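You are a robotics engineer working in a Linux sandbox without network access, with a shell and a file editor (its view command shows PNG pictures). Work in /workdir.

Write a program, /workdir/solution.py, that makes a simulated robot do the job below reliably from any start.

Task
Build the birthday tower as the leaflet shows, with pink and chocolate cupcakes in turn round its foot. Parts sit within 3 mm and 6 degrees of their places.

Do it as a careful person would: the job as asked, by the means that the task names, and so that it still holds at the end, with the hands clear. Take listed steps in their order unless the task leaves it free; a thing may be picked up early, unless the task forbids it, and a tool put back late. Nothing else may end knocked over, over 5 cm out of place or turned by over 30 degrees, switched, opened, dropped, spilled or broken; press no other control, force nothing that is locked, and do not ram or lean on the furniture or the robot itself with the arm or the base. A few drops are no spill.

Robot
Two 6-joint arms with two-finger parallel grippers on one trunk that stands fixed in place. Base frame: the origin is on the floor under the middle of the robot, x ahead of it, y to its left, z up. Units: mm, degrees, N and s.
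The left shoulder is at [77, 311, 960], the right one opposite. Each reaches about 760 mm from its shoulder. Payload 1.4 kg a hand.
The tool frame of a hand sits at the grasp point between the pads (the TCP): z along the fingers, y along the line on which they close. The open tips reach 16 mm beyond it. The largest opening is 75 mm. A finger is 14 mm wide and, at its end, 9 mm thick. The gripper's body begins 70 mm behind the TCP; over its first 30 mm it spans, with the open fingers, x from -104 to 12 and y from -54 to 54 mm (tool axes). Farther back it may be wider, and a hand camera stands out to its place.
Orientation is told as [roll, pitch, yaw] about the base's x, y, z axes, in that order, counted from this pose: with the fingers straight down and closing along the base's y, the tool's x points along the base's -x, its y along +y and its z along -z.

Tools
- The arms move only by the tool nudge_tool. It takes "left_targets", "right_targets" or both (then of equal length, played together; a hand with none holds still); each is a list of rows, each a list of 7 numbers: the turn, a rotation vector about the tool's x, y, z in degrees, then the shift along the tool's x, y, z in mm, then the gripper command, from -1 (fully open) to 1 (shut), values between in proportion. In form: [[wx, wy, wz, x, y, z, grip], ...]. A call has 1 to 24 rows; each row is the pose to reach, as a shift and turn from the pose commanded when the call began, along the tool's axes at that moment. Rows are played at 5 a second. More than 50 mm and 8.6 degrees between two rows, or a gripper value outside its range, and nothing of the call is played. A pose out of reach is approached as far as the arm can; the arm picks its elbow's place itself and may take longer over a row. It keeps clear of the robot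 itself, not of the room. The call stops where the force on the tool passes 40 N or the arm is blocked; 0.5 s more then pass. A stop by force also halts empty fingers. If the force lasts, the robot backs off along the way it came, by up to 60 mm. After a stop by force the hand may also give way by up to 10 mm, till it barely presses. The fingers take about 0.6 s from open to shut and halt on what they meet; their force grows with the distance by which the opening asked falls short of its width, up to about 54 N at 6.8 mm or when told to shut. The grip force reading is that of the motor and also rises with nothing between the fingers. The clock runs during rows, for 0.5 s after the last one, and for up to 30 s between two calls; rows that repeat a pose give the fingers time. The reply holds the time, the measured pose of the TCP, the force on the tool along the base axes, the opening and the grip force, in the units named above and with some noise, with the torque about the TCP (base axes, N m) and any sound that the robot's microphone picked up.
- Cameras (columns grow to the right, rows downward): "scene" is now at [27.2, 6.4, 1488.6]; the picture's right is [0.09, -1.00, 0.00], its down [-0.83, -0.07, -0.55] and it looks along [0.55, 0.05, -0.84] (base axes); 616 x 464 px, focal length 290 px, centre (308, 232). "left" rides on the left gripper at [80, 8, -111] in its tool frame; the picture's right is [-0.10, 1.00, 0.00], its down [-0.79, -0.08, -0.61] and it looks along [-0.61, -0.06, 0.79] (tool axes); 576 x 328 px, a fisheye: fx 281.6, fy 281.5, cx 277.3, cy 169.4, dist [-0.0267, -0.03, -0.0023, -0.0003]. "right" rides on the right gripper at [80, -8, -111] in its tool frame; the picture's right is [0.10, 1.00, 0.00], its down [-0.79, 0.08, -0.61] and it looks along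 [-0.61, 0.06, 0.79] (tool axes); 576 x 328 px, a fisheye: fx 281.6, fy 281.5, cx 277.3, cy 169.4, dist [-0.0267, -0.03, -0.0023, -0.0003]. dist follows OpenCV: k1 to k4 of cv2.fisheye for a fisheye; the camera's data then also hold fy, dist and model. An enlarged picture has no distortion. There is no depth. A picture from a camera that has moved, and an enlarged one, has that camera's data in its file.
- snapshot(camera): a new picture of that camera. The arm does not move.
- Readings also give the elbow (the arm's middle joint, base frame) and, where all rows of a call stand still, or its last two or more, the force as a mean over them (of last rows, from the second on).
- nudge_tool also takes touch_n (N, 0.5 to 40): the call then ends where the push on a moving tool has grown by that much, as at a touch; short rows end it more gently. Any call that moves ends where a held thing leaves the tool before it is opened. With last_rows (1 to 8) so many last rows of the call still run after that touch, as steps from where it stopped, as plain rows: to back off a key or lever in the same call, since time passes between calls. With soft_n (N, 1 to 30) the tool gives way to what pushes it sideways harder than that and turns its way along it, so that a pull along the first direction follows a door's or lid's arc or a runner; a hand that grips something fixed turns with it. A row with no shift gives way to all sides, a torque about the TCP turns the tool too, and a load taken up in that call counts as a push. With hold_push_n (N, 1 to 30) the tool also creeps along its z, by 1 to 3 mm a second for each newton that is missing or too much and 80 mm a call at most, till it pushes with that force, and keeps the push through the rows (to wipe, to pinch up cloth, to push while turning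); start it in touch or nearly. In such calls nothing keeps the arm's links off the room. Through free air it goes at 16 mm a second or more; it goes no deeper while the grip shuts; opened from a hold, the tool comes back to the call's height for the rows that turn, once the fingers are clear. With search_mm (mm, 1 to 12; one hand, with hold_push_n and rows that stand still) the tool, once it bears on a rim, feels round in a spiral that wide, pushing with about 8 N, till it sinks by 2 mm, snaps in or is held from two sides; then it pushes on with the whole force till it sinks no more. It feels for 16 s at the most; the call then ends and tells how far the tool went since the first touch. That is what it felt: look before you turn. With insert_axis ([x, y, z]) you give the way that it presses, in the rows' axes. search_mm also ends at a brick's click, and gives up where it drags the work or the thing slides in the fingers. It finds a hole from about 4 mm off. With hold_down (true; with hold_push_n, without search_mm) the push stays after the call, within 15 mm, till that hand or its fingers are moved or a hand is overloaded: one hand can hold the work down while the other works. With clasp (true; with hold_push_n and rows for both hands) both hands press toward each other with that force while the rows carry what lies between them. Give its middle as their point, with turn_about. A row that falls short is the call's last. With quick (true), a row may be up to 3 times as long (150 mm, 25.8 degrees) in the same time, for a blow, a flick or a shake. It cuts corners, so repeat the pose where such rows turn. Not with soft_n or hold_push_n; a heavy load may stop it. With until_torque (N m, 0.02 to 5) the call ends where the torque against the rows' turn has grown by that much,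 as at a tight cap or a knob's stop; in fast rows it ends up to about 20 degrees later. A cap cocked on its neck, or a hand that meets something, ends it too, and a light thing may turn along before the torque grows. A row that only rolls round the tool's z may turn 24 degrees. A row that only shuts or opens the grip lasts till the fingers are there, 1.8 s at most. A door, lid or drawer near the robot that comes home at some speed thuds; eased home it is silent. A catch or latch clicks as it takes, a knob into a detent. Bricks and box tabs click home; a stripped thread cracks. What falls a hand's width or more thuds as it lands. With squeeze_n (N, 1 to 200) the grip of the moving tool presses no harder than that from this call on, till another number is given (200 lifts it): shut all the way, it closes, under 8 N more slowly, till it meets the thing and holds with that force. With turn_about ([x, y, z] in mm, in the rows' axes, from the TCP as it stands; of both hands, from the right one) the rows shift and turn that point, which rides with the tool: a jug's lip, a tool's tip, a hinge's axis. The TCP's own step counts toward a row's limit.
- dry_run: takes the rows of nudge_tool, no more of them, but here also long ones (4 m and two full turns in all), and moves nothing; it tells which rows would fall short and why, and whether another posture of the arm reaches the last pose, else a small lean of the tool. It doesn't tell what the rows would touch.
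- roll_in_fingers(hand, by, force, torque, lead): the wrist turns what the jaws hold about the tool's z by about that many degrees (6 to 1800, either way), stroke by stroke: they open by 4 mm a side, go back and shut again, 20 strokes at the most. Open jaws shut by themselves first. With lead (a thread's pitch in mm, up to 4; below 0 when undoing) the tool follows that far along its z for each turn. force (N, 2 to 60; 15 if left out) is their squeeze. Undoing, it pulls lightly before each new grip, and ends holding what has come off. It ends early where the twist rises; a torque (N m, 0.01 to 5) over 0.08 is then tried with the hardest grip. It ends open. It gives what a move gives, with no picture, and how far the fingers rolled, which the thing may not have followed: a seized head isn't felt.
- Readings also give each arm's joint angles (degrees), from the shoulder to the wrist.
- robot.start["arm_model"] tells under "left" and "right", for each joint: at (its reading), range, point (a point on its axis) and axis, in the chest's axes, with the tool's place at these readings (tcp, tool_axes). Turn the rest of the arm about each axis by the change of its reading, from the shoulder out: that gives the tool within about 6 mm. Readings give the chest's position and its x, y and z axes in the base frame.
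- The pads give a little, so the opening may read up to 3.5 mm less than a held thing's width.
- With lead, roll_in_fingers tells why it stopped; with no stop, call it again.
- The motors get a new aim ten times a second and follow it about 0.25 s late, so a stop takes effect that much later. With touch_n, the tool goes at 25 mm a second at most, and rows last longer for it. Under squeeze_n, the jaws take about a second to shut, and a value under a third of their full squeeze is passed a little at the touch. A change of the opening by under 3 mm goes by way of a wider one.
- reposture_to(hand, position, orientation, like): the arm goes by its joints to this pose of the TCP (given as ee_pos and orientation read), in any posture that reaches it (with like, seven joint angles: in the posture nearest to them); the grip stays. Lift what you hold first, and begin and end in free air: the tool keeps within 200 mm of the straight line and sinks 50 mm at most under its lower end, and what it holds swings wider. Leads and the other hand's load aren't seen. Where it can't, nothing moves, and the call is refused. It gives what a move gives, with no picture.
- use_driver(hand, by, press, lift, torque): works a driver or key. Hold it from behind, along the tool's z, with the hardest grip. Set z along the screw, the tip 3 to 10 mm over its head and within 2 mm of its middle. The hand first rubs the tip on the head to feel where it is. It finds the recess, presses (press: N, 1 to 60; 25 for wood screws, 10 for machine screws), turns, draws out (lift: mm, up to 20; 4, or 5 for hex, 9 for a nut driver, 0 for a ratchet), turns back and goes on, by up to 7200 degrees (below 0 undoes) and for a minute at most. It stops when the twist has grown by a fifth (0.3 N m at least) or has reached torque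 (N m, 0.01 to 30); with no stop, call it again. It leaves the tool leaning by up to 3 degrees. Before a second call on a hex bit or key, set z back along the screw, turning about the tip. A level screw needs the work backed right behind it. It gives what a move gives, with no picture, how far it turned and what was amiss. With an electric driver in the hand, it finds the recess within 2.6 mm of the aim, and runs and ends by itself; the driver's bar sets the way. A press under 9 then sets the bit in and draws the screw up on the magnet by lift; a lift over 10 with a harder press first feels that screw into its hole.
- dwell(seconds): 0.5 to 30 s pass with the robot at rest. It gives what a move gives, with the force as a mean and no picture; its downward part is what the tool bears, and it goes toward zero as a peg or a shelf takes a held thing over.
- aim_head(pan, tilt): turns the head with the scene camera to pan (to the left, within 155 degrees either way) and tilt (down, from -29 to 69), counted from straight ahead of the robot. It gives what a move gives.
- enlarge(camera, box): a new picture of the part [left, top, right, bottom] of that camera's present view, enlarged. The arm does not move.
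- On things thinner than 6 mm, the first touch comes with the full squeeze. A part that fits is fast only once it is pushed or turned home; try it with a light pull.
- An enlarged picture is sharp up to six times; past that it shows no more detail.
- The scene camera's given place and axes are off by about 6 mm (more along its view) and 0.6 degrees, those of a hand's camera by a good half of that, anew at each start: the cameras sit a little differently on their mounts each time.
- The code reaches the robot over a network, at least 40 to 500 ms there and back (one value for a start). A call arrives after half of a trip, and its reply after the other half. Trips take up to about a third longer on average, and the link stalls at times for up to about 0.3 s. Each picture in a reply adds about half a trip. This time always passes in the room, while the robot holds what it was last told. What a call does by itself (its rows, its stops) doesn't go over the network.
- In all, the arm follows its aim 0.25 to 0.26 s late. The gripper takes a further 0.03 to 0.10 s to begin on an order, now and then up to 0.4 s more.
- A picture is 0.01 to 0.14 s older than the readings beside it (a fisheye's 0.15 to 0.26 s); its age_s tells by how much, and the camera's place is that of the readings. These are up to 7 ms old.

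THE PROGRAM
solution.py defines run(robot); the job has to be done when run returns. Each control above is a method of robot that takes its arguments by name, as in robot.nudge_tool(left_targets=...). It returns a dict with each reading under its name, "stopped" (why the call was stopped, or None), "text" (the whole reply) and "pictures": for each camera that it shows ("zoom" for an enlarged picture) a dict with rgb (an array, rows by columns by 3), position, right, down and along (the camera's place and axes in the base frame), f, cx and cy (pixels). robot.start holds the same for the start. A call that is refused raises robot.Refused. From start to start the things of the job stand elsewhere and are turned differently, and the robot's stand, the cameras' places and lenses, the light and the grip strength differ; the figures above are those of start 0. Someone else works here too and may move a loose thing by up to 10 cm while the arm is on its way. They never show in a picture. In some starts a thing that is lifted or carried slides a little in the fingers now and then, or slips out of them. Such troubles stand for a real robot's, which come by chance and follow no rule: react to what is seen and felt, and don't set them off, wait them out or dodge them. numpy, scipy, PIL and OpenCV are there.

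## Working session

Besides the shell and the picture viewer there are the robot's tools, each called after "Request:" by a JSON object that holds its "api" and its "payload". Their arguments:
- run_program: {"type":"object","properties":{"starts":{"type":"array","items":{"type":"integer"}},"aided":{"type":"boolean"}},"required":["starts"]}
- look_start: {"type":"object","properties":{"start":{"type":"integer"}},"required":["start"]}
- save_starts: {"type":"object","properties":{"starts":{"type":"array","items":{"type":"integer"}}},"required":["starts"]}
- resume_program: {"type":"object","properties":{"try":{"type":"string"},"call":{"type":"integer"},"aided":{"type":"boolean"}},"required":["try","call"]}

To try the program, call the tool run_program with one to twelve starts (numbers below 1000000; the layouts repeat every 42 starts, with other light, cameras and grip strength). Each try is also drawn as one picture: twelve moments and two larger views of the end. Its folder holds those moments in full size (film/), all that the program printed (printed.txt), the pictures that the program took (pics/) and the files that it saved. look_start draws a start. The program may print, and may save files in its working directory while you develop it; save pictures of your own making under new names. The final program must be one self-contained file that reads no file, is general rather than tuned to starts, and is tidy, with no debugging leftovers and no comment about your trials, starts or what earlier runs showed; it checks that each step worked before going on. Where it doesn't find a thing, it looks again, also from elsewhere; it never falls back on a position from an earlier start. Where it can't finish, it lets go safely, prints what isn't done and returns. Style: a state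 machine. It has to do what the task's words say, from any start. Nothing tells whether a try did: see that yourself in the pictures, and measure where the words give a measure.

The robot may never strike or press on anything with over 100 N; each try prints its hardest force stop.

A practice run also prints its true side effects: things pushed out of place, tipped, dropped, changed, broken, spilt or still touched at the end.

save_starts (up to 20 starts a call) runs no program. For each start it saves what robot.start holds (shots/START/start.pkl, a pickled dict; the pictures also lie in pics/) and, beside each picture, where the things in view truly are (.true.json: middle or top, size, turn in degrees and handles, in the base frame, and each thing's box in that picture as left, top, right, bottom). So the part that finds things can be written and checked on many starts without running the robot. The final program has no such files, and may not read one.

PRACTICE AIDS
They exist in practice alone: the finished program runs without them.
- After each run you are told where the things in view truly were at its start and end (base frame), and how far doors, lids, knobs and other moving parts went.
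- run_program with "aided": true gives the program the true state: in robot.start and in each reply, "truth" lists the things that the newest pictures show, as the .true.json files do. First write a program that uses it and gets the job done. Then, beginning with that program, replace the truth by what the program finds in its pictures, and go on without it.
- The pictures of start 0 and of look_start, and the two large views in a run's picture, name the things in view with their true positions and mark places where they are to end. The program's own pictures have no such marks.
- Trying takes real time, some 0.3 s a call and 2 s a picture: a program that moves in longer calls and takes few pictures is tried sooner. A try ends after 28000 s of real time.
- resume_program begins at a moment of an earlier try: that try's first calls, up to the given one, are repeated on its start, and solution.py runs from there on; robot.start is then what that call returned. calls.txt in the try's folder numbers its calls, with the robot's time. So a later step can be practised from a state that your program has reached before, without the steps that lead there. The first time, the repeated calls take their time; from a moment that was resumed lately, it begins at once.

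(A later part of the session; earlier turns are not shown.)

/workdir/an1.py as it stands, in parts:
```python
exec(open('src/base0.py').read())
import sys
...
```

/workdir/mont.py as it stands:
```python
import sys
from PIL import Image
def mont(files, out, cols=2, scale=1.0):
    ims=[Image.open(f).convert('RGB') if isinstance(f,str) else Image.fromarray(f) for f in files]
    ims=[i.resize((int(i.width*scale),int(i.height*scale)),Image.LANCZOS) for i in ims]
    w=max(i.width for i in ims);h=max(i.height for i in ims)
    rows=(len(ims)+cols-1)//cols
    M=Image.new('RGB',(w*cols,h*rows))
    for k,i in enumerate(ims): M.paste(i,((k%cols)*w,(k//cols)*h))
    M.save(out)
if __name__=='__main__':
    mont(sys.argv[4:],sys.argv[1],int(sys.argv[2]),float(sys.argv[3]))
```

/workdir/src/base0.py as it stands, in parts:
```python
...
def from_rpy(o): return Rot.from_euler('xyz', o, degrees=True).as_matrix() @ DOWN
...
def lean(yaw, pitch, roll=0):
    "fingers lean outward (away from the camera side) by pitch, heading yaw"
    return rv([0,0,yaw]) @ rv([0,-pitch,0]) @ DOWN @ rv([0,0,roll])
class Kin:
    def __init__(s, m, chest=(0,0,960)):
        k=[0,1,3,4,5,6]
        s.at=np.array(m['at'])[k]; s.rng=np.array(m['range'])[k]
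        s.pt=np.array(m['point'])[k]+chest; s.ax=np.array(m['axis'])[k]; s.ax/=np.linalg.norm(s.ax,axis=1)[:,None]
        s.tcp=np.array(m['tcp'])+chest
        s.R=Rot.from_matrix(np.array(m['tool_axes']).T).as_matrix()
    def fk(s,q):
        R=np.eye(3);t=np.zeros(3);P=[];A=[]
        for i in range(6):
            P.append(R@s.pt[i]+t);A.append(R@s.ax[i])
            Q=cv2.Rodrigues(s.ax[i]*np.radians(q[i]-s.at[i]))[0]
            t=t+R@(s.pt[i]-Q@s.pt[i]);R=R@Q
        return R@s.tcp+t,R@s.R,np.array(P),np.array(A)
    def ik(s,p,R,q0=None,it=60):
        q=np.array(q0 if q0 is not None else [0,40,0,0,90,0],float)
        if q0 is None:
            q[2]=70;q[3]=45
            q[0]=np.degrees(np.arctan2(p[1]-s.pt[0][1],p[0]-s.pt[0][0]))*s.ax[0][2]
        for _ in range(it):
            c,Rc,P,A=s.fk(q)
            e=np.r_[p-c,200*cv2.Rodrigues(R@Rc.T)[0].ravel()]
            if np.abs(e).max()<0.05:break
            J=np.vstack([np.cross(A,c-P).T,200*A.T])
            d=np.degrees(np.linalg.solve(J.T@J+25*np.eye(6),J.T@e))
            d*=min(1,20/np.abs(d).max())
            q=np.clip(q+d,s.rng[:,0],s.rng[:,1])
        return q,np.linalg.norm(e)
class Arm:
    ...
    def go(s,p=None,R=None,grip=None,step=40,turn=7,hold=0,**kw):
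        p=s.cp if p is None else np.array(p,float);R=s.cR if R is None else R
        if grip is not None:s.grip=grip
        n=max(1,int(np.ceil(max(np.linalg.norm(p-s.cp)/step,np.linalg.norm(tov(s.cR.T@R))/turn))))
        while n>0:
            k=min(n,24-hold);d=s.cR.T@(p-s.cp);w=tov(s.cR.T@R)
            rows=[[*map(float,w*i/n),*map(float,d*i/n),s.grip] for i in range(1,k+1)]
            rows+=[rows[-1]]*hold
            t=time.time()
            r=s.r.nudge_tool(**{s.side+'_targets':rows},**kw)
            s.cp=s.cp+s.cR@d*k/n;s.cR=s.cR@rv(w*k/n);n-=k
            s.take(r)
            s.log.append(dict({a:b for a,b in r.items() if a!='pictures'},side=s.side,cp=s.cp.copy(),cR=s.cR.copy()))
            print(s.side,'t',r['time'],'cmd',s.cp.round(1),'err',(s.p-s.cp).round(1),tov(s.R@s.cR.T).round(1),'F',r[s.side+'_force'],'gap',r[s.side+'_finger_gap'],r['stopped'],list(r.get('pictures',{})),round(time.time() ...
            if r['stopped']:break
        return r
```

Request:
{"api": "run_program", "payload": {"starts": [2,3,5], "aided": true}}

```text
start 2: the program ran to its end; ended at 99 s after 66 calls; force stops 0; side effects: none; picture: runs/006_start2/film.png
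truly, at the start (base frame, mm): blue tower stand middle [477.0, 53.0, 759.0], turned -81.0 degrees; pink cupcake middle [386.0, 426.0, 769.0], turned -89.0 degrees; chocolate cupcake middle [359.0, 305.0, 769.0], turned -14.0 degrees; pink cupcake middle [453.0, 322.0, 769.0], turned 91.0 degrees; chocolate cupcake middle [457.0, 400.0, 769.0], turned 138.0 degrees; pink cupcake middle [532.0, 397.0, 769.0], turned -175.0 degrees; chocolate cupcake middle [526.0, 294.0, 769.0], turned -136.0 degrees; pink cupcake middle [608.0, 393.0, 769.0], turned -81.0 degrees; chocolate cupcake middle [605.0, 315.0, 769.0], turned -34.0 degrees; gold pillar middle [404.0, -154.0, 809.0], turned -85.0 degrees; striped candle middle [354.0, -158.0, 786.0], turned -85.0 degrees; gold pillar middle [408.0, -202.0, 809.0], turned -85.0 degrees; striped candle middle [358.0, -206.0, 786.0], turned -85.0 degrees; gold pillar middle [412.0, -250.0, 809.0], turned -85.0 degrees; striped candle middle [362.0, -254.0, 786.0], turned -85.0 degrees; gold pillar middle [416.0, -298.0, 809.0], turned -85.0 degrees
truly, at the end (base frame, mm): blue tower stand middle [477.0, 53.0, 759.0], turned -81.0 degrees; pink cupcake middle [386.0, 426.0, 769.0], turned -89.0 degrees; chocolate cupcake middle [359.0, 305.0, 769.0], turned -14.0 degrees; pink cupcake middle [453.0, 322.0, 769.0], turned 91.0 degrees; chocolate cupcake middle [457.0, 400.0, 769.0], turned 138.0 degrees; pink cupcake middle [532.0, 397.0, 769.0], turned -175.0 degrees; chocolate cupcake middle [526.0, 294.0, 769.0], turned -136.0 degrees; pink cupcake middle [608.0, 393.0, 769.0], turned -81.0 degrees; chocolate cupcake middle [605.0, 315.0, 769.0], turned -34.0 degrees; gold pillar middle [404.0, -154.0, 809.0], turned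 -85.0 degrees; striped candle middle [354.0, -158.0, 786.0], turned -85.0 degrees; gold pillar middle [408.0, -202.0, 809.0], turned -85.0 degrees; striped candle middle [358.0, -206.0, 786.0], turned -85.0 degrees; gold pillar middle [412.0, -250.0, 809.0], turned -85.0 degrees; striped candle middle [362.0, -254.0, 786.0], turned -85.0 degrees; gold pillar middle [416.0, -298.0, 809.0], turned -85.0 degrees
  0.6  0.4] F [1.7, 1.5, 0.0] gap 75.0 None [] 1.2
right t 42.6 cmd [413.   46.6 963.3] err [ 0.4 -0.4  4.2] [ 0.6 -0.1  0.4] F [-3.1, -3.4, -1.6] gap 75.0 None [] 1.2
right t 45.5 cmd [384.9 -55.  902.4] err [-0.9 -0.  -4.1] [-0.8  0.4 -0.3] F [1.7, 1.6, 0.5] gap 75.0 None [] 1.5
right t 47.1 cmd [ 384.9  -55.  1002.4] err [-1.5 -0.3 -8.1] [-1.   0.6 -0.1] F [-1.6, -0.6, -1.3] gap 75.0 None [] 0.8
right t 50.4 cmd [ 220. -520. 1020.] err [1.1 1.2 0. ] [-0.1 -0.5  0.2] F [-1.7, 2.6, -1.9] gap 75.0 None [] 1.7
left t 53.4 cmd [336.   90.4 980. ] err [-4.8  3.3 -0.6] [-0.2  0.9  0.4] F [-2.6, 1.9, -1.3] gap 74.9 None [] 1.5
left t 55.0 cmd [386.   40.4 861.6] err [-5.   3.3  0. ] [-0.1  0.9  0.2] F [-1.0, 1.6, -1.2] gap 74.9 None [] 1.5
left t 57.7 cmd [448.8  61.  900.5] err [-2.3 -2.7  3.3] [-0.5 -0.2 -0.8] F [-1.8, 1.1, -1.1] gap 74.9 None [] 1.4
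left t 59.9 cmd [444.6  20.5 927.2] err [-0.5 -0.6 -4.7] [ 0.7  0.5 -0.7] F [2.3, -2.1, 0.6] gap 74.9 None [] 1.1
left t 63.5 cmd [388.  106.3 870.6] err [ 0.1  0.9 -1.1] [0.3 0.6 0.8] F [1.8, -1.8, -0.3] gap 74.9 None [] 1.8
left t 66.0 cmd [441.9 103.9 915.3] err [-1.6  1.1  1.9] [ 0.1 -0.5  0. ] F [-2.7, 1.7, -1.7] gap 74.9 None [] 1.3
left t 70.0 cmd [405.    2.6 852.7] err [ 1.7 -1.   6.7] [-0.9 -0.5 -0.6] F [-0.9, 1.3, 0.6] gap 74.9 None [] 2.0
left t 74.2 cmd [470.1 168.7 887.8] err [-2.2 -0.   1. ] [ 0.2 -0.1  0.2] F [-4.3, -1.1, -0.5] gap 74.9 None [] 2.1
left t 76.3 cmd [456.9  85.7 874.1] err [-2.8  2.1  2. ] [-0.2  0.1 -0.3] F [-2.0, 1.2, 0.2] gap 74.9 None [] 1.4
left t 78.2 cmd [445.9 110.  954.6] err [0.8 2.4 1.9] [-0.7 -0.   0.5] F [-2.1, 2.1, -0.8] gap 74.9 None [] 0.9
left t 82.8 cmd [454.5   3.2 863.8] err [-0.2  0.7  2.5] [-0.5 -0.1 -0.3] F [-1.4, 1.8, 0.2] gap 74.9 None [] 2.7
left t 87.2 cmd [456.4  88.  885. ] err [-3.6 -0.2 -8.9] [0.9 1.  0.4] F [-0.1, -0.2, -1.5] gap 74.9 None [] 1.9
left t 89.7 cmd [433.9  98.5 849.4] err [-1.2 -2.  -3.5] [ 0.4  1.  -1. ] F [1.9, -1.5, -0.8] gap 74.9 None [] 1.3
left t 92.0 cmd [476.3  64.5 872.6] err [-1.6 -1.1  3.1] [-0.  -0.3  0.2] F [-3.0, 2.3, -1.0] gap 74.9 None [] 1.3
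left t 93.6 cmd [463.5  63.6 877.9] err [-0.3 -0.2 -4.1] [-0.1  0.6  0.5] F [2.0, -0.9, 1.1] gap 74.9 None [] 0.7
left t 95.2 cmd [463.5  63.6 977.9] err [ 0.1 -0.4  4.4] [-1.  -0.7  0.4] F [-3.2, 1.5, -2.2] gap 74.9 None [] 0.7
left t 98.9 cmd [ 220.  520. 1020.] err [-0.9 -1.6 -2. ] [-0.2 -0.4 -0.1] F [-1.8, -2.5, -1.8] gap 74.9 None [] 2.3

start 3: the program ran to its end; ended at 105 s after 66 calls; force stops 0; side effects: none; picture: runs/006_start3/film.png
truly, at the start (base frame, mm): blue tower stand middle [496.0, -82.0, 759.0], turned 86.0 degrees; pink cupcake middle [378.0, 236.0, 769.0], turned 150.0 degrees; chocolate cupcake middle [410.0, 138.0, 769.0], turned 52.0 degrees; pink cupcake middle [486.0, 144.0, 769.0], turned 99.0 degrees; chocolate cupcake middle [480.0, 222.0, 769.0], turned 146.0 degrees; pink cupcake middle [555.0, 228.0, 769.0], turned -167.0 degrees; chocolate cupcake middle [563.0, 125.0, 769.0], turned -156.0 degrees; pink cupcake middle [639.0, 247.0, 769.0], turned -56.0 degrees; chocolate cupcake middle [641.0, 132.0, 769.0], turned -178.0 degrees; gold pillar middle [406.0, -294.0, 809.0], turned -94.0 degrees; striped candle middle [356.0, -291.0, 786.0], turned -94.0 degrees; gold pillar middle [403.0, -342.0, 809.0], turned -94.0 degrees; striped candle middle [353.0, -338.0, 786.0], turned -94.0 degrees; gold pillar middle [399.0, -390.0, 809.0], turned -94.0 degrees; striped candle middle [349.0, -386.0, 786.0], turned -94.0 degrees; gold pillar middle [396.0, -438.0, 809.0], turned -94.0 degrees
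truly, at the end (base frame, mm): blue tower stand middle [496.0, -82.0, 759.0], turned 86.0 degrees; pink cupcake middle [378.0, 236.0, 769.0], turned 150.0 degrees; chocolate cupcake middle [410.0, 138.0, 769.0], turned 52.0 degrees; pink cupcake middle [486.0, 144.0, 769.0], turned 99.0 degrees; chocolate cupcake middle [480.0, 222.0, 769.0], turned 146.0 degrees; pink cupcake middle [555.0, 228.0, 769.0], turned -167.0 degrees; chocolate cupcake middle [563.0, 125.0, 769.0], turned -156.0 degrees; pink cupcake middle [639.0, 247.0, 769.0], turned -56.0 degrees; chocolate cupcake middle [641.0, 132.0, 769.0], turned -178.0 degrees; gold pillar middle [406.0, -294.0, 809.0], turned -94.0 degrees; striped candle middle [356.0, -291.0, 786.0], turned -94.0 degrees; gold pillar middle [403.0, -342.0, 809.0], turned -94.0 degrees; striped candle middle [353.0, -338.0, 786.0], turned -94.0 degrees; gold pillar middle [399.0, -390.0, 809.0], turned -94.0 degrees; striped candle middle [349.0, -386.0, 786.0], turned -94.0 degrees; gold pillar middle [396.0, -438.0, 809.0], turned -94.0 degrees
 0.6] gap 75.0 None [] 1.7
right t 50.8 cmd [ 458.4 -145.1  855. ] err [-1.2  0.9  0.7] [-0.4 -0.5 -0.2] F [-2.8, -0.8, 0.4] gap 75.0 None [] 1.9
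right t 53.6 cmd [ 401.2 -122.   853.9] err [-0.5 -1.1 -3. ] [-0.1  0.9  0.3] F [1.8, -0.4, -0.5] gap 75.0 None [] 1.2
right t 56.0 cmd [ 401.2 -122.   953.9] err [-0.7 -0.5 -8.2] [-0.2  1.   0.4] F [0.4, -0.5, -2.3] gap 75.0 None [] 0.9
right t 59.2 cmd [ 220. -520. 1020.] err [ 1.2  4.6 -1.1] [-0.1 -0.5  0. ] F [-1.0, 2.1, -0.9] gap 75.0 None [] 1.6
left t 63.0 cmd [386.8 -12.  980. ] err [-3.   2.2 -0.7] [-0.3  0.8  0.2] F [-2.6, 2.8, -1.9] gap 74.9 None [] 2.4
left t 64.8 cmd [436.8 -62.  866.8] err [-5.6  2.4  2. ] [-0.1  0.6  0.1] F [-1.4, 2.2, 0.5] gap 74.9 None [] 1.0
left t 66.9 cmd [369.1 -21.5 902.6] err [ 4.  -1.7 -2.7] [-0.4 -0.3 -0.5] F [1.9, -0.8, 0.6] gap 74.9 None [] 0.9
left t 69.4 cmd [404.2 -77.7 861.6] err [-0.4 -1.1  4.6] [-1.  -0.   0.5] F [-2.4, 3.2, 0.2] gap 74.9 None [] 1.2
left t 71.4 cmd [418.3 -13.2 870.6] err [ 0.7 -3.  -0.5] [ 0.3 -0.   0.5] F [1.9, -2.1, 0.4] gap 74.9 None [] 0.8
left t 74.5 cmd [510.5  33.  887.8] err [-0.4 -0.3  3.2] [ 0.4 -0.6  0.2] F [-5.9, 1.9, -0.4] gap 74.9 None [] 1.3
left t 77.1 cmd [482.2 -46.1 874.1] err [0.7 0.6 7.2] [-1.2 -0.5 -0.4] F [-2.5, 3.2, -0.9] gap 74.9 None [] 1.3
left t 79.0 cmd [482.1 -43.8 885. ] err [-0.6  1.9  5.2] [-0.8 -0.   0.4] F [-2.8, 3.0, -0.3] gap 74.9 None [] 0.9
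left t 82.0 cmd [462.  -29.3 849.4] err [-1.7  0.1 -5.9] [ 0.2  0.9 -0.6] F [1.7, -1.7, -0.6] gap 74.9 None [] 1.3
left t 84.5 cmd [347.1 -34.1 885.9] err [-0.3 -1.1 -5.5] [-0.1  0.2 -0.5] F [-0.2, -1.8, -0.3] gap 74.9 None [] 1.5
left t 87.9 cmd [ 4.739e+02 -6.000e-01  8.997e+02] err [-1.5  0.6  3.3] [ 0.1 -0.4  0.4] F [-1.5, 0.4, -0.2] gap 74.9 None [] 1.7
left t 90.0 cmd [461.2 -24.2 886.5] err [ 1.8  2.8 -4.9] [0.8 0.4 0.5] F [2.6, -1.9, 1.2] gap 74.9 None [] 1.2
left t 92.8 cmd [458.5 -57.6 897.5] err [0.1 0.1 4.2] [-0.8 -0.3 -0.5] F [-4.4, 2.9, -1.0] gap 74.9 None [] 1.2
left t 94.9 cmd [424.9 -48.8 860.6] err [-1.9  0.2 -5.6] [0.8 0.3 0.1] F [2.2, -2.6, -0.6] gap 74.9 None [] 1.2
left t 98.0 cmd [465.  -44.1 866.8] err [0.5 0.8 4.3] [-0.7 -0.   0.3] F [-3.9, 3.0, -0.5] gap 74.9 None [] 1.7
left t 100.4 cmd [465.  -44.1 966.8] err [  0.8   0.4 -24. ] [-1.  -0.4  0.3] F [-1.2, 2.0, 0.2] gap 74.9 None [] 1.1
left t 104.7 cmd [ 220.  520. 1020.] err [  1.4  -2.3 -31.6] [ 0.2 -0.8 -0. ] F [-1.2, -2.0, -0.1] gap 74.9 None [] 2.3

start 5: the program ran to its end; ended at 111 s after 66 calls; force stops 0; side effects: none; picture: runs/006_start5/film.png
truly, at the start (base frame, mm): blue tower stand middle [495.0, 41.0, 759.0], turned -85.0 degrees; pink cupcake middle [339.0, 331.0, 769.0], turned 0.0 degrees; chocolate cupcake middle [379.0, 263.0, 769.0], turned 59.0 degrees; pink cupcake middle [453.0, 280.0, 769.0], turned 106.0 degrees; chocolate cupcake middle [436.0, 356.0, 769.0], turned 153.0 degrees; pink cupcake middle [511.0, 372.0, 769.0], turned -160.0 degrees; chocolate cupcake middle [527.0, 296.0, 769.0], turned -113.0 degrees; pink cupcake middle [585.0, 388.0, 769.0], turned -66.0 degrees; chocolate cupcake middle [602.0, 312.0, 769.0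], turned -19.0 degrees; gold pillar middle [428.0, -194.0, 809.0], turned -106.0 degrees; striped candle middle [380.0, -179.0, 786.0], turned -106.0 degrees; gold pillar middle [415.0, -240.0, 809.0], turned -106.0 degrees; striped candle middle [367.0, -226.0, 786.0], turned -106.0 degrees; gold pillar middle [401.0, -286.0, 809.0], turned -106.0 degrees; striped candle middle [353.0, -272.0, 786.0], turned -106.0 degrees; gold pillar middle [388.0, -332.0, 809.0], turned -106.0 degrees
truly, at the end (base frame, mm): blue tower stand middle [495.0, 41.0, 759.0], turned -85.0 degrees; pink cupcake middle [339.0, 331.0, 769.0], turned 0.0 degrees; chocolate cupcake middle [379.0, 263.0, 769.0], turned 59.0 degrees; pink cupcake middle [453.0, 280.0, 769.0], turned 106.0 degrees; chocolate cupcake middle [436.0, 356.0, 769.0], turned 153.0 degrees; pink cupcake middle [511.0, 372.0, 769.0], turned -160.0 degrees; chocolate cupcake middle [527.0, 296.0, 769.0], turned -113.0 degrees; pink cupcake middle [585.0, 388.0, 769.0], turned -66.0 degrees; chocolate cupcake middle [602.0, 312.0, 769.0], turned -19.0 degrees; gold pillar middle [428.0, -194.0, 809.0], turned -106.0 degrees; striped candle middle [380.0, -179.0, 786.0], turned -106.0 degrees; gold pillar middle [415.0, -240.0, 809.0], turned -106.0 degrees; striped candle middle [367.0, -226.0, 786.0], turned -106.0 degrees; gold pillar middle [401.0, -286.0, 809.0], turned -106.0 degrees; striped candle middle [353.0, -272.0, 786.0], turned -106.0 degrees; gold pillar middle [388.0, -332.0, 809.0], turned -106.0 degrees
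0.1] F [0.8, 0.0, 1.1] gap 75.1 None [] 1.4
right t 47.6 cmd [398.9 -63.4 902.4] err [ 0.2  0.4 -2.4] [-0.7  0.6 -0.4] F [1.6, 1.6, 0.2] gap 75.1 None [] 1.4
right t 50.0 cmd [466.9 -34.4 865.4] err [-0.   0.8  2.2] [-0.4 -1.1  0.2] F [-4.1, -2.6, -0.7] gap 75.1 None [] 1.5
right t 52.4 cmd [466.9 -34.4 965.4] err [ -1.3  -2.4 -10.2] [-1.1  0.4  0.1] F [-2.1, -0.6, -1.7] gap 75.1 None [] 0.9
right t 56.0 cmd [ 220. -520. 1020.] err [ 2.4  2.2 -0.7] [ 0.1 -0.5 -0.1] F [0.1, 0.5, -1.3] gap 75.1 None [] 1.5
left t 59.1 cmd [416.8  99.  980. ] err [-1.1  3.   1.2] [-0.7 -0.2 -0.2] F [-3.9, 2.7, -2.1] gap 74.7 None [] 1.9
left t 60.7 cmd [466.8  49.  900.5] err [1.5 2.2 2.3] [-0.6 -0.1 -0. ] F [-4.1, 2.7, -1.0] gap 74.7 None [] 0.8
left t 63.4 cmd [462.6   8.5 927.2] err [-1.1  0.5 -6.5] [ 1.   0.7 -0.4] F [1.4, -1.1, 0.4] gap 74.7 None [] 1.2
left t 67.4 cmd [406.2  94.5 870.6] err [ 0.9  2.  -3.3] [0.7 0.4 0.7] F [1.7, -2.0, 0.5] gap 74.7 None [] 1.9
left t 70.2 cmd [460.   92.  915.3] err [ 0.3 -1.4  1.4] [ 0.1 -0.4  0. ] F [-3.1, 1.2, -1.4] gap 74.7 None [] 1.4
left t 74.7 cmd [422.9  -9.3 852.7] err [ 3.  -1.2  7.6] [-0.8 -0.5  0. ] F [-0.2, 0.5, 0.7] gap 74.7 None [] 1.9
left t 79.3 cmd [488.4 156.8 887.8] err [-0.4 -1.2  2.3] [ 0.5 -0.5  0.1] F [-2.8, -0.1, -0.7] gap 74.7 None [] 2.4
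left t 81.8 cmd [474.9  73.8 874.1] err [-1.9  1.9  3.4] [-0.1  0.3 -0. ] F [-2.6, 0.9, 0.1] gap 74.7 None [] 1.1
left t 83.9 cmd [464.1  98.1 954.6] err [-0.3  0.8 -0.5] [-0.6 -0.   0.4] F [-2.2, 1.7, -0.7] gap 74.7 None [] 1.0
left t 89.0 cmd [472.3  -8.8 863.8] err [1.2 0.8 4.4] [-0.8 -0.2 -0.2] F [-1.6, 2.3, 0.4] gap 74.7 None [] 2.4
left t 93.8 cmd [474.4  76.  885. ] err [ -2.8   0.4 -10.1] [0.7 0.7 0.5] F [-1.3, -1.1, -1.5] gap 74.7 None [] 2.2
left t 96.7 cmd [452.   86.6 849.4] err [-2.  -2.1 -5.4] [ 0.1  0.9 -0.7] F [1.8, -1.0, 0.5] gap 74.7 None [] 1.4
left t 99.3 cmd [494.3  52.5 872.6] err [-0.3 -0.9  3.6] [ 0.  -0.8  0.4] F [-4.4, 2.7, -2.0] gap 74.7 None [] 1.1
left t 101.2 cmd [481.6  51.7 877.9] err [-0.2  2.2 -6.4] [0.1 1.1 0.5] F [-0.6, 1.2, 0.2] gap 74.7 None [] 0.9
left t 104.9 cmd [389.1 -23.5 926.5] err [1.1 0.4 3.3] [-0.7 -0.1 -0.3] F [-1.2, 1.1, -1.0] gap 74.7 None [] 1.6
left t 106.9 cmd [ 389.1  -23.5 1026.5] err [  3.3  -2.4 -36.9] [-1.6 -0.8 -0.3] F [-1.6, 4.4, -1.4] gap 74.7 None [] 0.7
left t 110.7 cmd [ 220.  520. 1020.] err [  1.8   0.2 -41.4] [ 0.5 -0.2 -0.3] F [-3.0, -2.6, -1.7] gap 74.7 None [] 1.9
```

```bash
cd /workdir; F=($(ls runs/006_start2/pics/*zoom.png)); G=($(ls runs/006_start5/pics/*zoom.png)); H=($(ls runs/006_start3/pics/*zoom.png)); python3 mont.py tmp/a.png 3 1 ${F[1]} ${G[3]} ${H[20]} ${F[14]} ${G[29]} runs/005_start8/pics/*6_zoom.png; ls runs/005_start8/pics/
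```

```text
000_left.json
000_left.png
000_right.json
000_right.png
000_scene.json
000_scene.png
004_scene.json
004_scene.png
005_zoom.json
005_zoom.png
006_zoom.json
006_zoom.png
007_zoom.json
007_zoom.png
```

View /workdir/tmp/a.png

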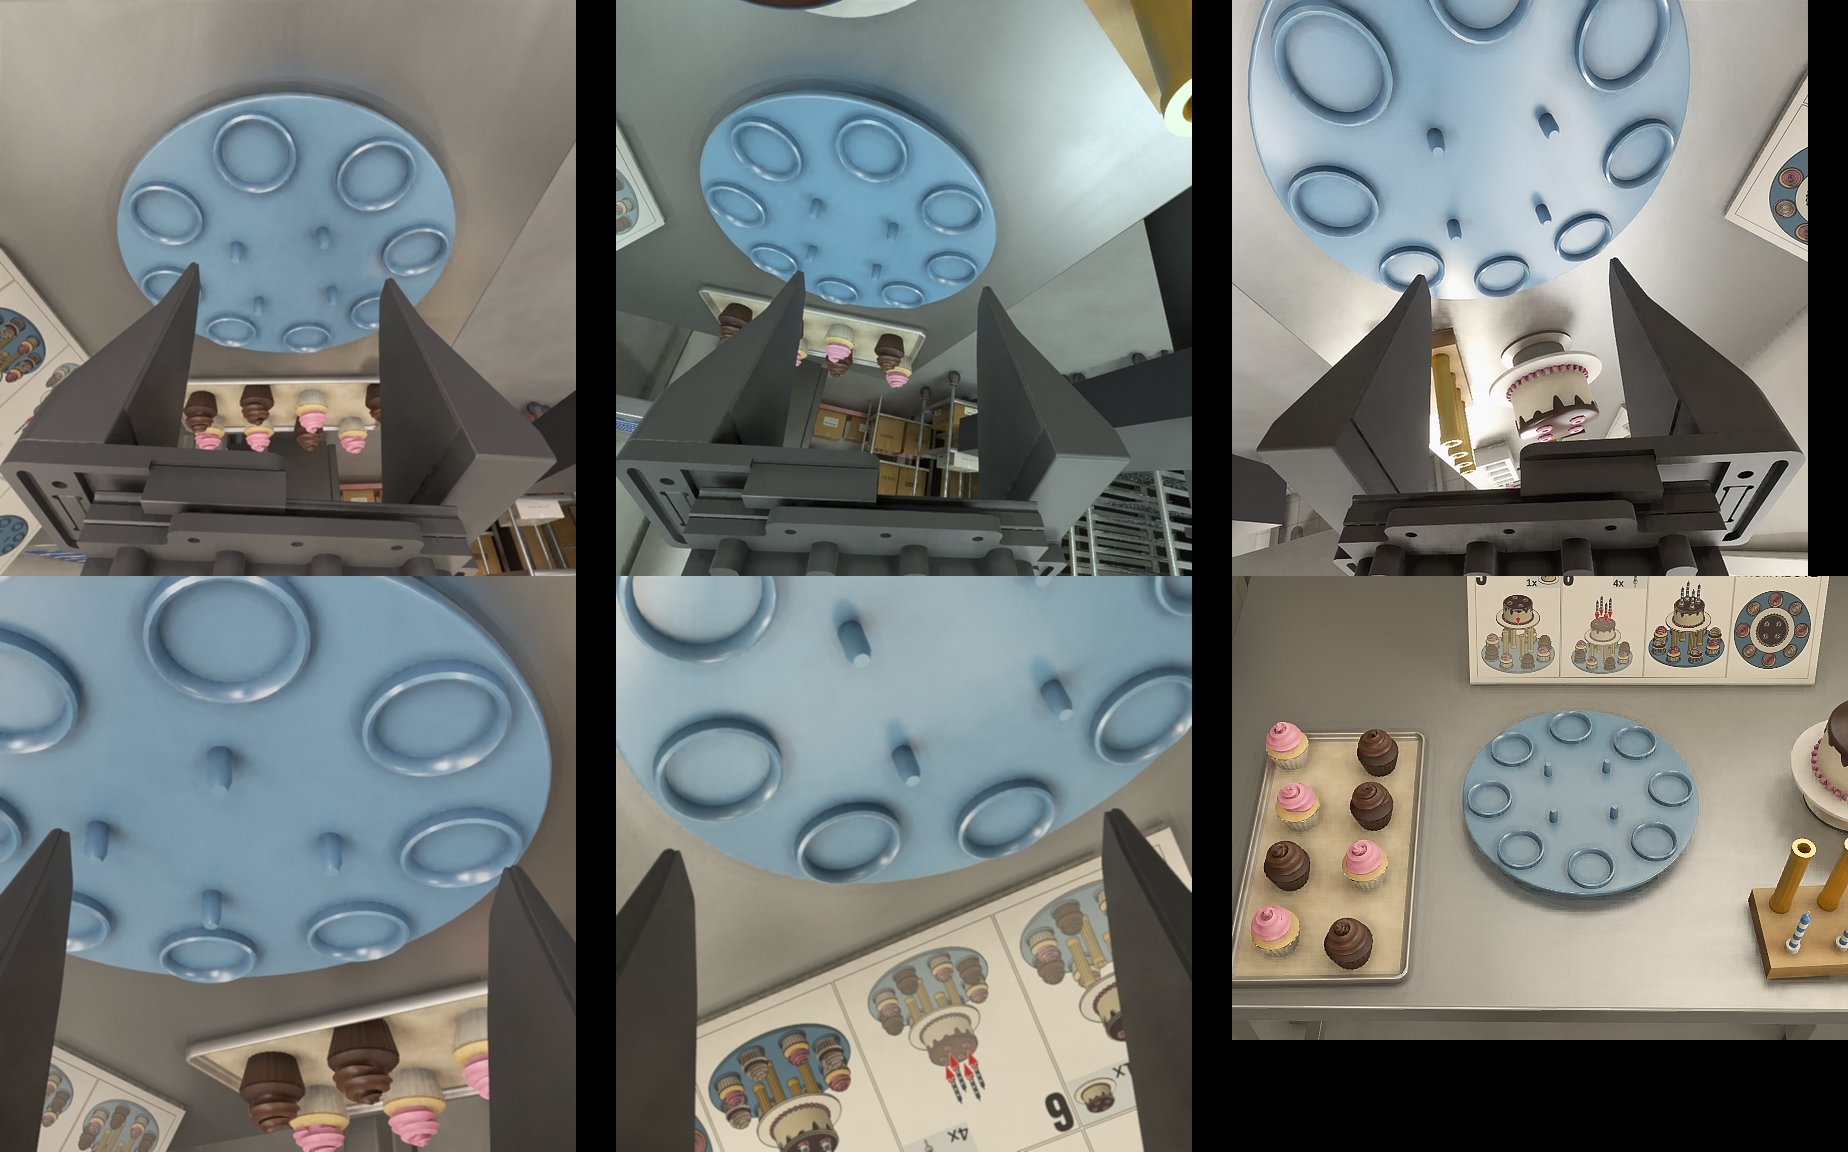

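```bash
cd /workdir; python3 - <<'EOF'
s=open('src/base0.py').read()
s=s.replace("print(s.side,'t'","note(s.side,'t'").replace("class Kin:","NOTES=open('notes.txt','w') if __name__!='__main__' else None\ndef note(*a): print(*a,file=NOTES,flush=True)\nclass Kin:")
s+='''    def to(s,p,R=None,n=2,**kw):
        p=np.array(p,float);R=s.cR if R is None else R
        s.go(p,R,**kw)
        for _ in range(n): s.go(s.cp+(p-s.p),hold=1)
    def zoom(s,P,half):
        pic=s.r.start['pictures'][s.side];R0=from_rpy(s.r.start[s.side+'_orientation'])
        C=np.array([pic['right'],pic['down'],pic['along']])@R0;c=R0.T@(pic['position']-np.array(s.r.start[s.side+'_ee_pos']))
        v=C@(s.R.T@(np.array(P)-s.p)-c);th=np.arctan2(np.hypot(*v[:2]),v[2]);u=v[:2]/np.hypot(*v[:2])*th*281.6+[277.3,169.4]
        u=np.clip(u,half,[576-half,328-half])
        return s.r.enlarge(camera=s.side,box=[int(u[0]-half),int(u[1]-half),int(u[0]+half),int(u[1]+half)])
'''
open('src/base0.py','w').write(s)
EOF
cat src/base0.py > solution.py; cat >> solution.py <<'EOF'
def run(robot):
    log=[]
    R=Arm(robot,'right',log);L=Arm(robot,'left',log)
    T=robot.start['truth']
    get=lambda n:[np.array(t['centre']) for t in T if n in t['name']]
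    S=get('stand')[0];S[2]=760
    L.go([220,520,1020],lean(20,0))
    # low view of the stand
    R.go([400,-20,930],lean(40,50));R.to([425,5,812],lean(42,56))
    robot.snapshot(camera='right');R.zoom(S,50);R.zoom(S+[-72,-72,0],60);R.zoom(S+[-90,-90,0],110)
    R.go(R.cp+[0,0,120])
    # candle
    c=get('candle')[0];c[2]=808;o=lean(5,35)
    R.go(c+[0,0,120],o,grip=0.1);R.to(c+[0,0,40]);R.zoom(c,70);R.to(c);R.zoom(c,70)
    R.go(grip=1,hold=4,squeeze_n=20);R.zoom(c,70);R.go(R.cp+[0,0,50]);R.zoom(R.p+[0,0,-25],85);R.zoom(R.p+[0,0,-50],40)
    R.go(R.cp+[0,0,-30]);R.go(R.cp+[0,0,-20],step=3);R.go(grip=0.1,hold=3);R.go(R.cp+[0,0,120])
    # pillar
    c=get('pillar')[0];c[2]=835;o=lean(5,25)
    R.go(c+[0,0,90],o,grip=-0.2);R.to(c+[0,0,50]);R.zoom(c,80);R.to(c);R.zoom(c+[0,0,-25],100)
    R.go(grip=1,hold=4,squeeze_n=30);R.zoom(c+[0,0,-25],100);R.go(R.cp+[0,0,40]);R.zoom(R.p+[0,0,-55],100)
    R.go(R.cp+[0,0,-25]);R.go(R.cp+[0,0,-15],step=3);R.go(grip=-0.2,hold=3);R.go(R.cp+[0,0,120])
    # drag the stand by a peg
    a=np.radians([t['yaw'] for t in T if 'stand' in t['name']][0]+45+np.arange(4)*90)
    pegs=S+41*np.c_[np.cos(a),np.sin(a),0*a];g=pegs[np.argmin(pegs[:,0])]+[0,0,19]
    R.go(g+[0,0,150],lean(35,20),grip=0);R.to(g+[0,0,30]);R.zoom(g,80);R.to(g);R.zoom(g,80)
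    R.go(grip=1,hold=4,squeeze_n=20);R.go(R.cp+[-70,0,0],step=6);R.zoom(R.p,150);R.go(grip=0,hold=3);R.go(R.cp+[0,0,150])
    R.go([220,-520,1020],lean(-20,0))
    pickle.dump(log,open('log.pkl','wb'))
EOF
```

```text
(no output)
```

Request:
{"api": "run_program", "payload": {"starts": [2], "aided": true}}

```text
start 2: the program ran to its end; ended at 70 s after 60 calls; force stops 0; side effects: none; picture: runs/007_start2/film.png
truly, at the start (base frame, mm): blue tower stand middle [477.0, 53.0, 759.0], turned -81.0 degrees; pink cupcake middle [386.0, 426.0, 769.0], turned -89.0 degrees; chocolate cupcake middle [359.0, 305.0, 769.0], turned -14.0 degrees; pink cupcake middle [453.0, 322.0, 769.0], turned 91.0 degrees; chocolate cupcake middle [457.0, 400.0, 769.0], turned 138.0 degrees; pink cupcake middle [532.0, 397.0, 769.0], turned -175.0 degrees; chocolate cupcake middle [526.0, 294.0, 769.0], turned -136.0 degrees; pink cupcake middle [608.0, 393.0, 769.0], turned -81.0 degrees; chocolate cupcake middle [605.0, 315.0, 769.0], turned -34.0 degrees; gold pillar middle [404.0, -154.0, 809.0], turned -85.0 degrees; striped candle middle [354.0, -158.0, 786.0], turned -85.0 degrees; gold pillar middle [408.0, -202.0, 809.0], turned -85.0 degrees; striped candle middle [358.0, -206.0, 786.0], turned -85.0 degrees; gold pillar middle [412.0, -250.0, 809.0], turned -85.0 degrees; striped candle middle [362.0, -254.0, 786.0], turned -85.0 degrees; gold pillar middle [416.0, -298.0, 809.0], turned -85.0 degrees
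truly, at the end (base frame, mm): blue tower stand middle [470.0, 47.0, 759.0], turned -75.0 degrees; pink cupcake middle [386.0, 426.0, 769.0], turned -89.0 degrees; chocolate cupcake middle [359.0, 305.0, 769.0], turned -14.0 degrees; pink cupcake middle [453.0, 322.0, 769.0], turned 91.0 degrees; chocolate cupcake middle [457.0, 400.0, 769.0], turned 138.0 degrees; pink cupcake middle [532.0, 397.0, 769.0], turned -175.0 degrees; chocolate cupcake middle [526.0, 294.0, 769.0], turned -136.0 degrees; pink cupcake middle [608.0, 393.0, 769.0], turned -81.0 degrees; chocolate cupcake middle [605.0, 315.0, 769.0], turned -34.0 degrees; gold pillar middle [466.0, -194.0, 761.0], turned 57.0 degrees; striped candle middle [322.0, -171.0, 760.0], turned -88.0 degrees; gold pillar middle [406.0, -206.0, 809.0], turned -82.0 degrees; striped candle middle [356.0, -211.0, 786.0], turned -84.0 degrees; gold pillar middle [411.0, -254.0, 809.0], turned -83.0 degrees; striped candle middle [362.0, -259.0, 786.0], turned -84.0 degrees; gold pillar middle [417.0, -301.0, 809.0], turned -83.0 degrees
```

```bash
cd /workdir; F=($(ls runs/007_start2/pics/*zoom.png)); python3 - "${F[@]}" <<'EOF'
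import sys,numpy as np
from PIL import Image
from mont import mont
mont([np.array(Image.open(f))[::-1,::-1] for f in sys.argv[1:]],'tmp/a.png',4,0.72)
EOF
cut -c1-130 runs/007_start2/notes.txt | sed -n '8,60p'
```

```text
right t 13.7 cmd [ 354. -158.  848.] err [-0.1  4.4  4.4] [ 0.4 -0.3  0.7] F [0.5, -0.3, 1.5] gap 33.9 None [] 0.6
right t 14.7 cmd [ 354.1 -162.4  843.6] err [-0.7  3.   2.7] [ 0.2 -0.1  0.1] F [0.1, -0.2, 1.4] gap 33.9 None [] 0.8
right t 15.8 cmd [ 354.7 -161.   845.3] err [-1.3  1.7  1. ] [ 0.2 -0.1  0.1] F [-0.2, 0.8, 0.6] gap 33.9 None [] 0.8
right t 16.8 cmd [ 354. -158.  808.] err [1.7 2.1 4.3] [ 0.3 -0.3  0.4] F [0.0, -0.2, 2.0] gap 33.9 None [] 0.7
right t 17.8 cmd [ 352.3 -160.1  803.7] err [0.4 2.3 3.7] [0.2 0.  0.3] F [0.6, 0.0, 0.8] gap 33.9 None [] 0.8
right t 18.9 cmd [ 353.6 -160.3  804.3] err [-0.5  1.5  2.4] [0.2 0.  0.2] F [-0.4, 0.5, 1.5] gap 33.9 None [] 0.6
right t 22.5 cmd [ 353.6 -160.3  804.3] err [0.3 3.3 2.5] [ 0.6 -0.1  0.3] F [-0.7, -0.7, 1.2] gap 6.7 None [] 3.3
right t 23.8 cmd [ 353.6 -160.3  854.3] err [-3.8  0.3 -5.7] [-0.2  1.   0.2] F [0.3, 0.6, -1.4] gap 6.7 None [] 1.5
right t 25.0 cmd [ 353.6 -160.3  824.3] err [2.2 3.7 6. ] [ 0.5 -0.3  0.1] F [0.6, 0.1, 0.9] gap 6.7 None [] 0.9
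right t 27.0 cmd [ 353.6 -160.3  804.3] err [ 5.8  4.9 17.8] [ 1.  -1.4  0.1] F [-6.0, -1.7, 15.1] gap 6.7 None [] 2.3
right t 28.7 cmd [ 353.6 -160.3  804.3] err [-0.2  1.1  3.3] [ 0.3 -0.1  0.2] F [0.8, -0.4, -0.2] gap 33.6 None [] 1.7
right t 29.9 cmd [ 353.6 -160.3  924.3] err [-3.5 -1.6 -5.1] [-0.1  0.6  0.2] F [0.0, -0.9, -1.6] gap 33.6 None [] 2.0
right t 31.1 cmd [ 404. -154.  925.] err [-1.8  0.3  1.1] [-0.2 -0.5 -0. ] F [-2.8, -1.7, -1.1] gap 44.7 None [] 0.8
right t 32.0 cmd [ 404. -154.  885.] err [0.8 1.4 6.6] [-0.  -0.7 -0. ] F [-0.2, -0.1, 0.8] gap 44.7 None [] 0.5
right t 33.0 cmd [ 403.2 -155.4  878.4] err [0.1 1.  5.4] [-0.1 -0.5 -0.1] F [-0.9, 0.1, 1.2] gap 44.7 None [] 0.7
right t 34.0 cmd [ 403.9 -155.   879.6] err [-0.7  0.7  4.2] [-0.1 -0.5 -0.1] F [-0.4, -0.2, 0.6] gap 44.7 None [] 0.7
right t 35.3 cmd [ 404. -154.  835.] err [2.3 1.4 6.2] [ 0.1 -1.  -0.1] F [-1.4, 0.9, 0.8] gap 44.7 None [] 0.8
right t 36.3 cmd [ 401.7 -155.4  828.8] err [0.2 0.9 4.9] [-0.1 -0.5 -0.1] F [-0.1, 0.0, 1.1] gap 44.7 None [] 1.3
right t 37.4 cmd [ 403.8 -154.9  830.1] err [-2.2 -0.9  1.3] [-0.3 -0.2 -0.2] F [-1.7, -0.6, 0.2] gap 44.7 None [] 1.4
right t 40.2 cmd [ 403.8 -154.9  830.1] err [-2.4 -0.1  1.5] [ 0.  -0.1  0.1] F [-1.3, -0.3, -0.5] gap 19.5 None [] 2.8
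right t 41.3 cmd [ 403.8 -154.9  870.1] err [-4.1 -0.6 -8.9] [-0.3  0.8  0.2] F [0.1, 0.2, -2.3] gap 19.5 None [] 1.0
right t 42.3 cmd [ 403.8 -154.9  845.1] err [2.5 2.8 7.7] [ 0.4 -0.9  0.2] F [-0.3, 0.5, 1.2] gap 19.5 None [] 0.9
right t 43.9 cmd [ 403.8 -154.9  830.1] err [ 0.1  1.1 13.9] [ 0.2 -0.5  0.1] F [-2.0, -0.8, 8.2] gap 19.5 None [] 1.9
right t 45.6 cmd [ 403.8 -154.9  830.1] err [0.9 1.3 5.6] [ 0.1 -0.3  0. ] F [-0.4, 0.2, 0.8] gap 44.2 None [] 1.8
right t 46.8 cmd [ 403.8 -154.9  950.1] err [-1.5 -1.2 -7.8] [-0.3  0.8 -0. ] F [-0.9, 0.3, -1.0] gap 44.2 None [] 1.8
right t 48.8 cmd [443.8  77.1 929. ] err [-0.5 -9.6 -5.3] [-0.7  0.2 -1.5] F [-2.3, -0.4, -0.4] gap 37.8 None [] 1.2
right t 50.1 cmd [443.8  77.1 809. ] err [-1.7 -7.   2.2] [-0.2 -0.2 -1.3] F [1.0, 2.1, 0.6] gap 37.8 None [] 0.9
right t 51.1 cmd [445.6  84.1 806.8] err [ 0.1 -8.4  5.3] [ 0.4 -0.7 -1.2] F [-3.6, -2.4, -0.1] gap 37.8 None [] 0.6
right t 52.2 cmd [443.7  85.5 803.7] err [ 0.1 -9.   5. ] [ 0.1 -0.4 -1. ] F [-2.3, -2.2, -0.2] gap 37.8 None [] 1.3
right t 53.2 cmd [443.8  77.1 779. ] err [ 3.  -1.5 21.1] [ 1.2 -1.1 -1. ] F [0.9, 1.9, 9.6] gap 37.8 None [] 0.8
right t 54.2 cmd [440.9  78.6 757.9] err [ 4.1 -1.5 41.1] [ 1.5 -1.2 -0.8] F [-0.2, -1.4, 14.0] gap 37.6 None [] 1.1
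right t 55.3 cmd [439.7  78.6 737.9] err [ 5.  -0.9 59.9] [ 1.7 -1.2 -0.6] F [-2.7, -4.6, 17.5] gap 37.6 None [] 0.9
right t 59.1 cmd [439.7  78.6 737.9] err [-0.8  9.6 60.5] [ 4.3 -0.2  0.1] F [-3.8, -3.5, 17.6] gap 0.0 None [] 2.8
right t 62.2 cmd [369.7  78.6 737.9] err [56.3 15.1 63.2] [  6.4 -11.2  -3.2] F [2.3, -2.9, 14.4] gap 0.0 None [] 3.1
right t 64.2 cmd [369.7  78.6 737.9] err [42.5 28.5 61.4] [  8.  -10.1  -1.4] F [0.1, -1.2, 12.0] gap 38.2 None [] 1.6
right t 65.6 cmd [369.7  78.6 887.9] err [  2.6  -9.7 -10.4] [-0.8 -0.2 -1.1] F [-0.5, -0.5, 0.1] gap 38.2 None [] 1.1
right t 69.5 cmd [ 220. -520. 1020.] err [-7.7  1.5 -3.9] [ 0.2 -0.7 -0.7] F [-2.0, 1.9, -1.5] gap 38.2 None [] 3.0
```

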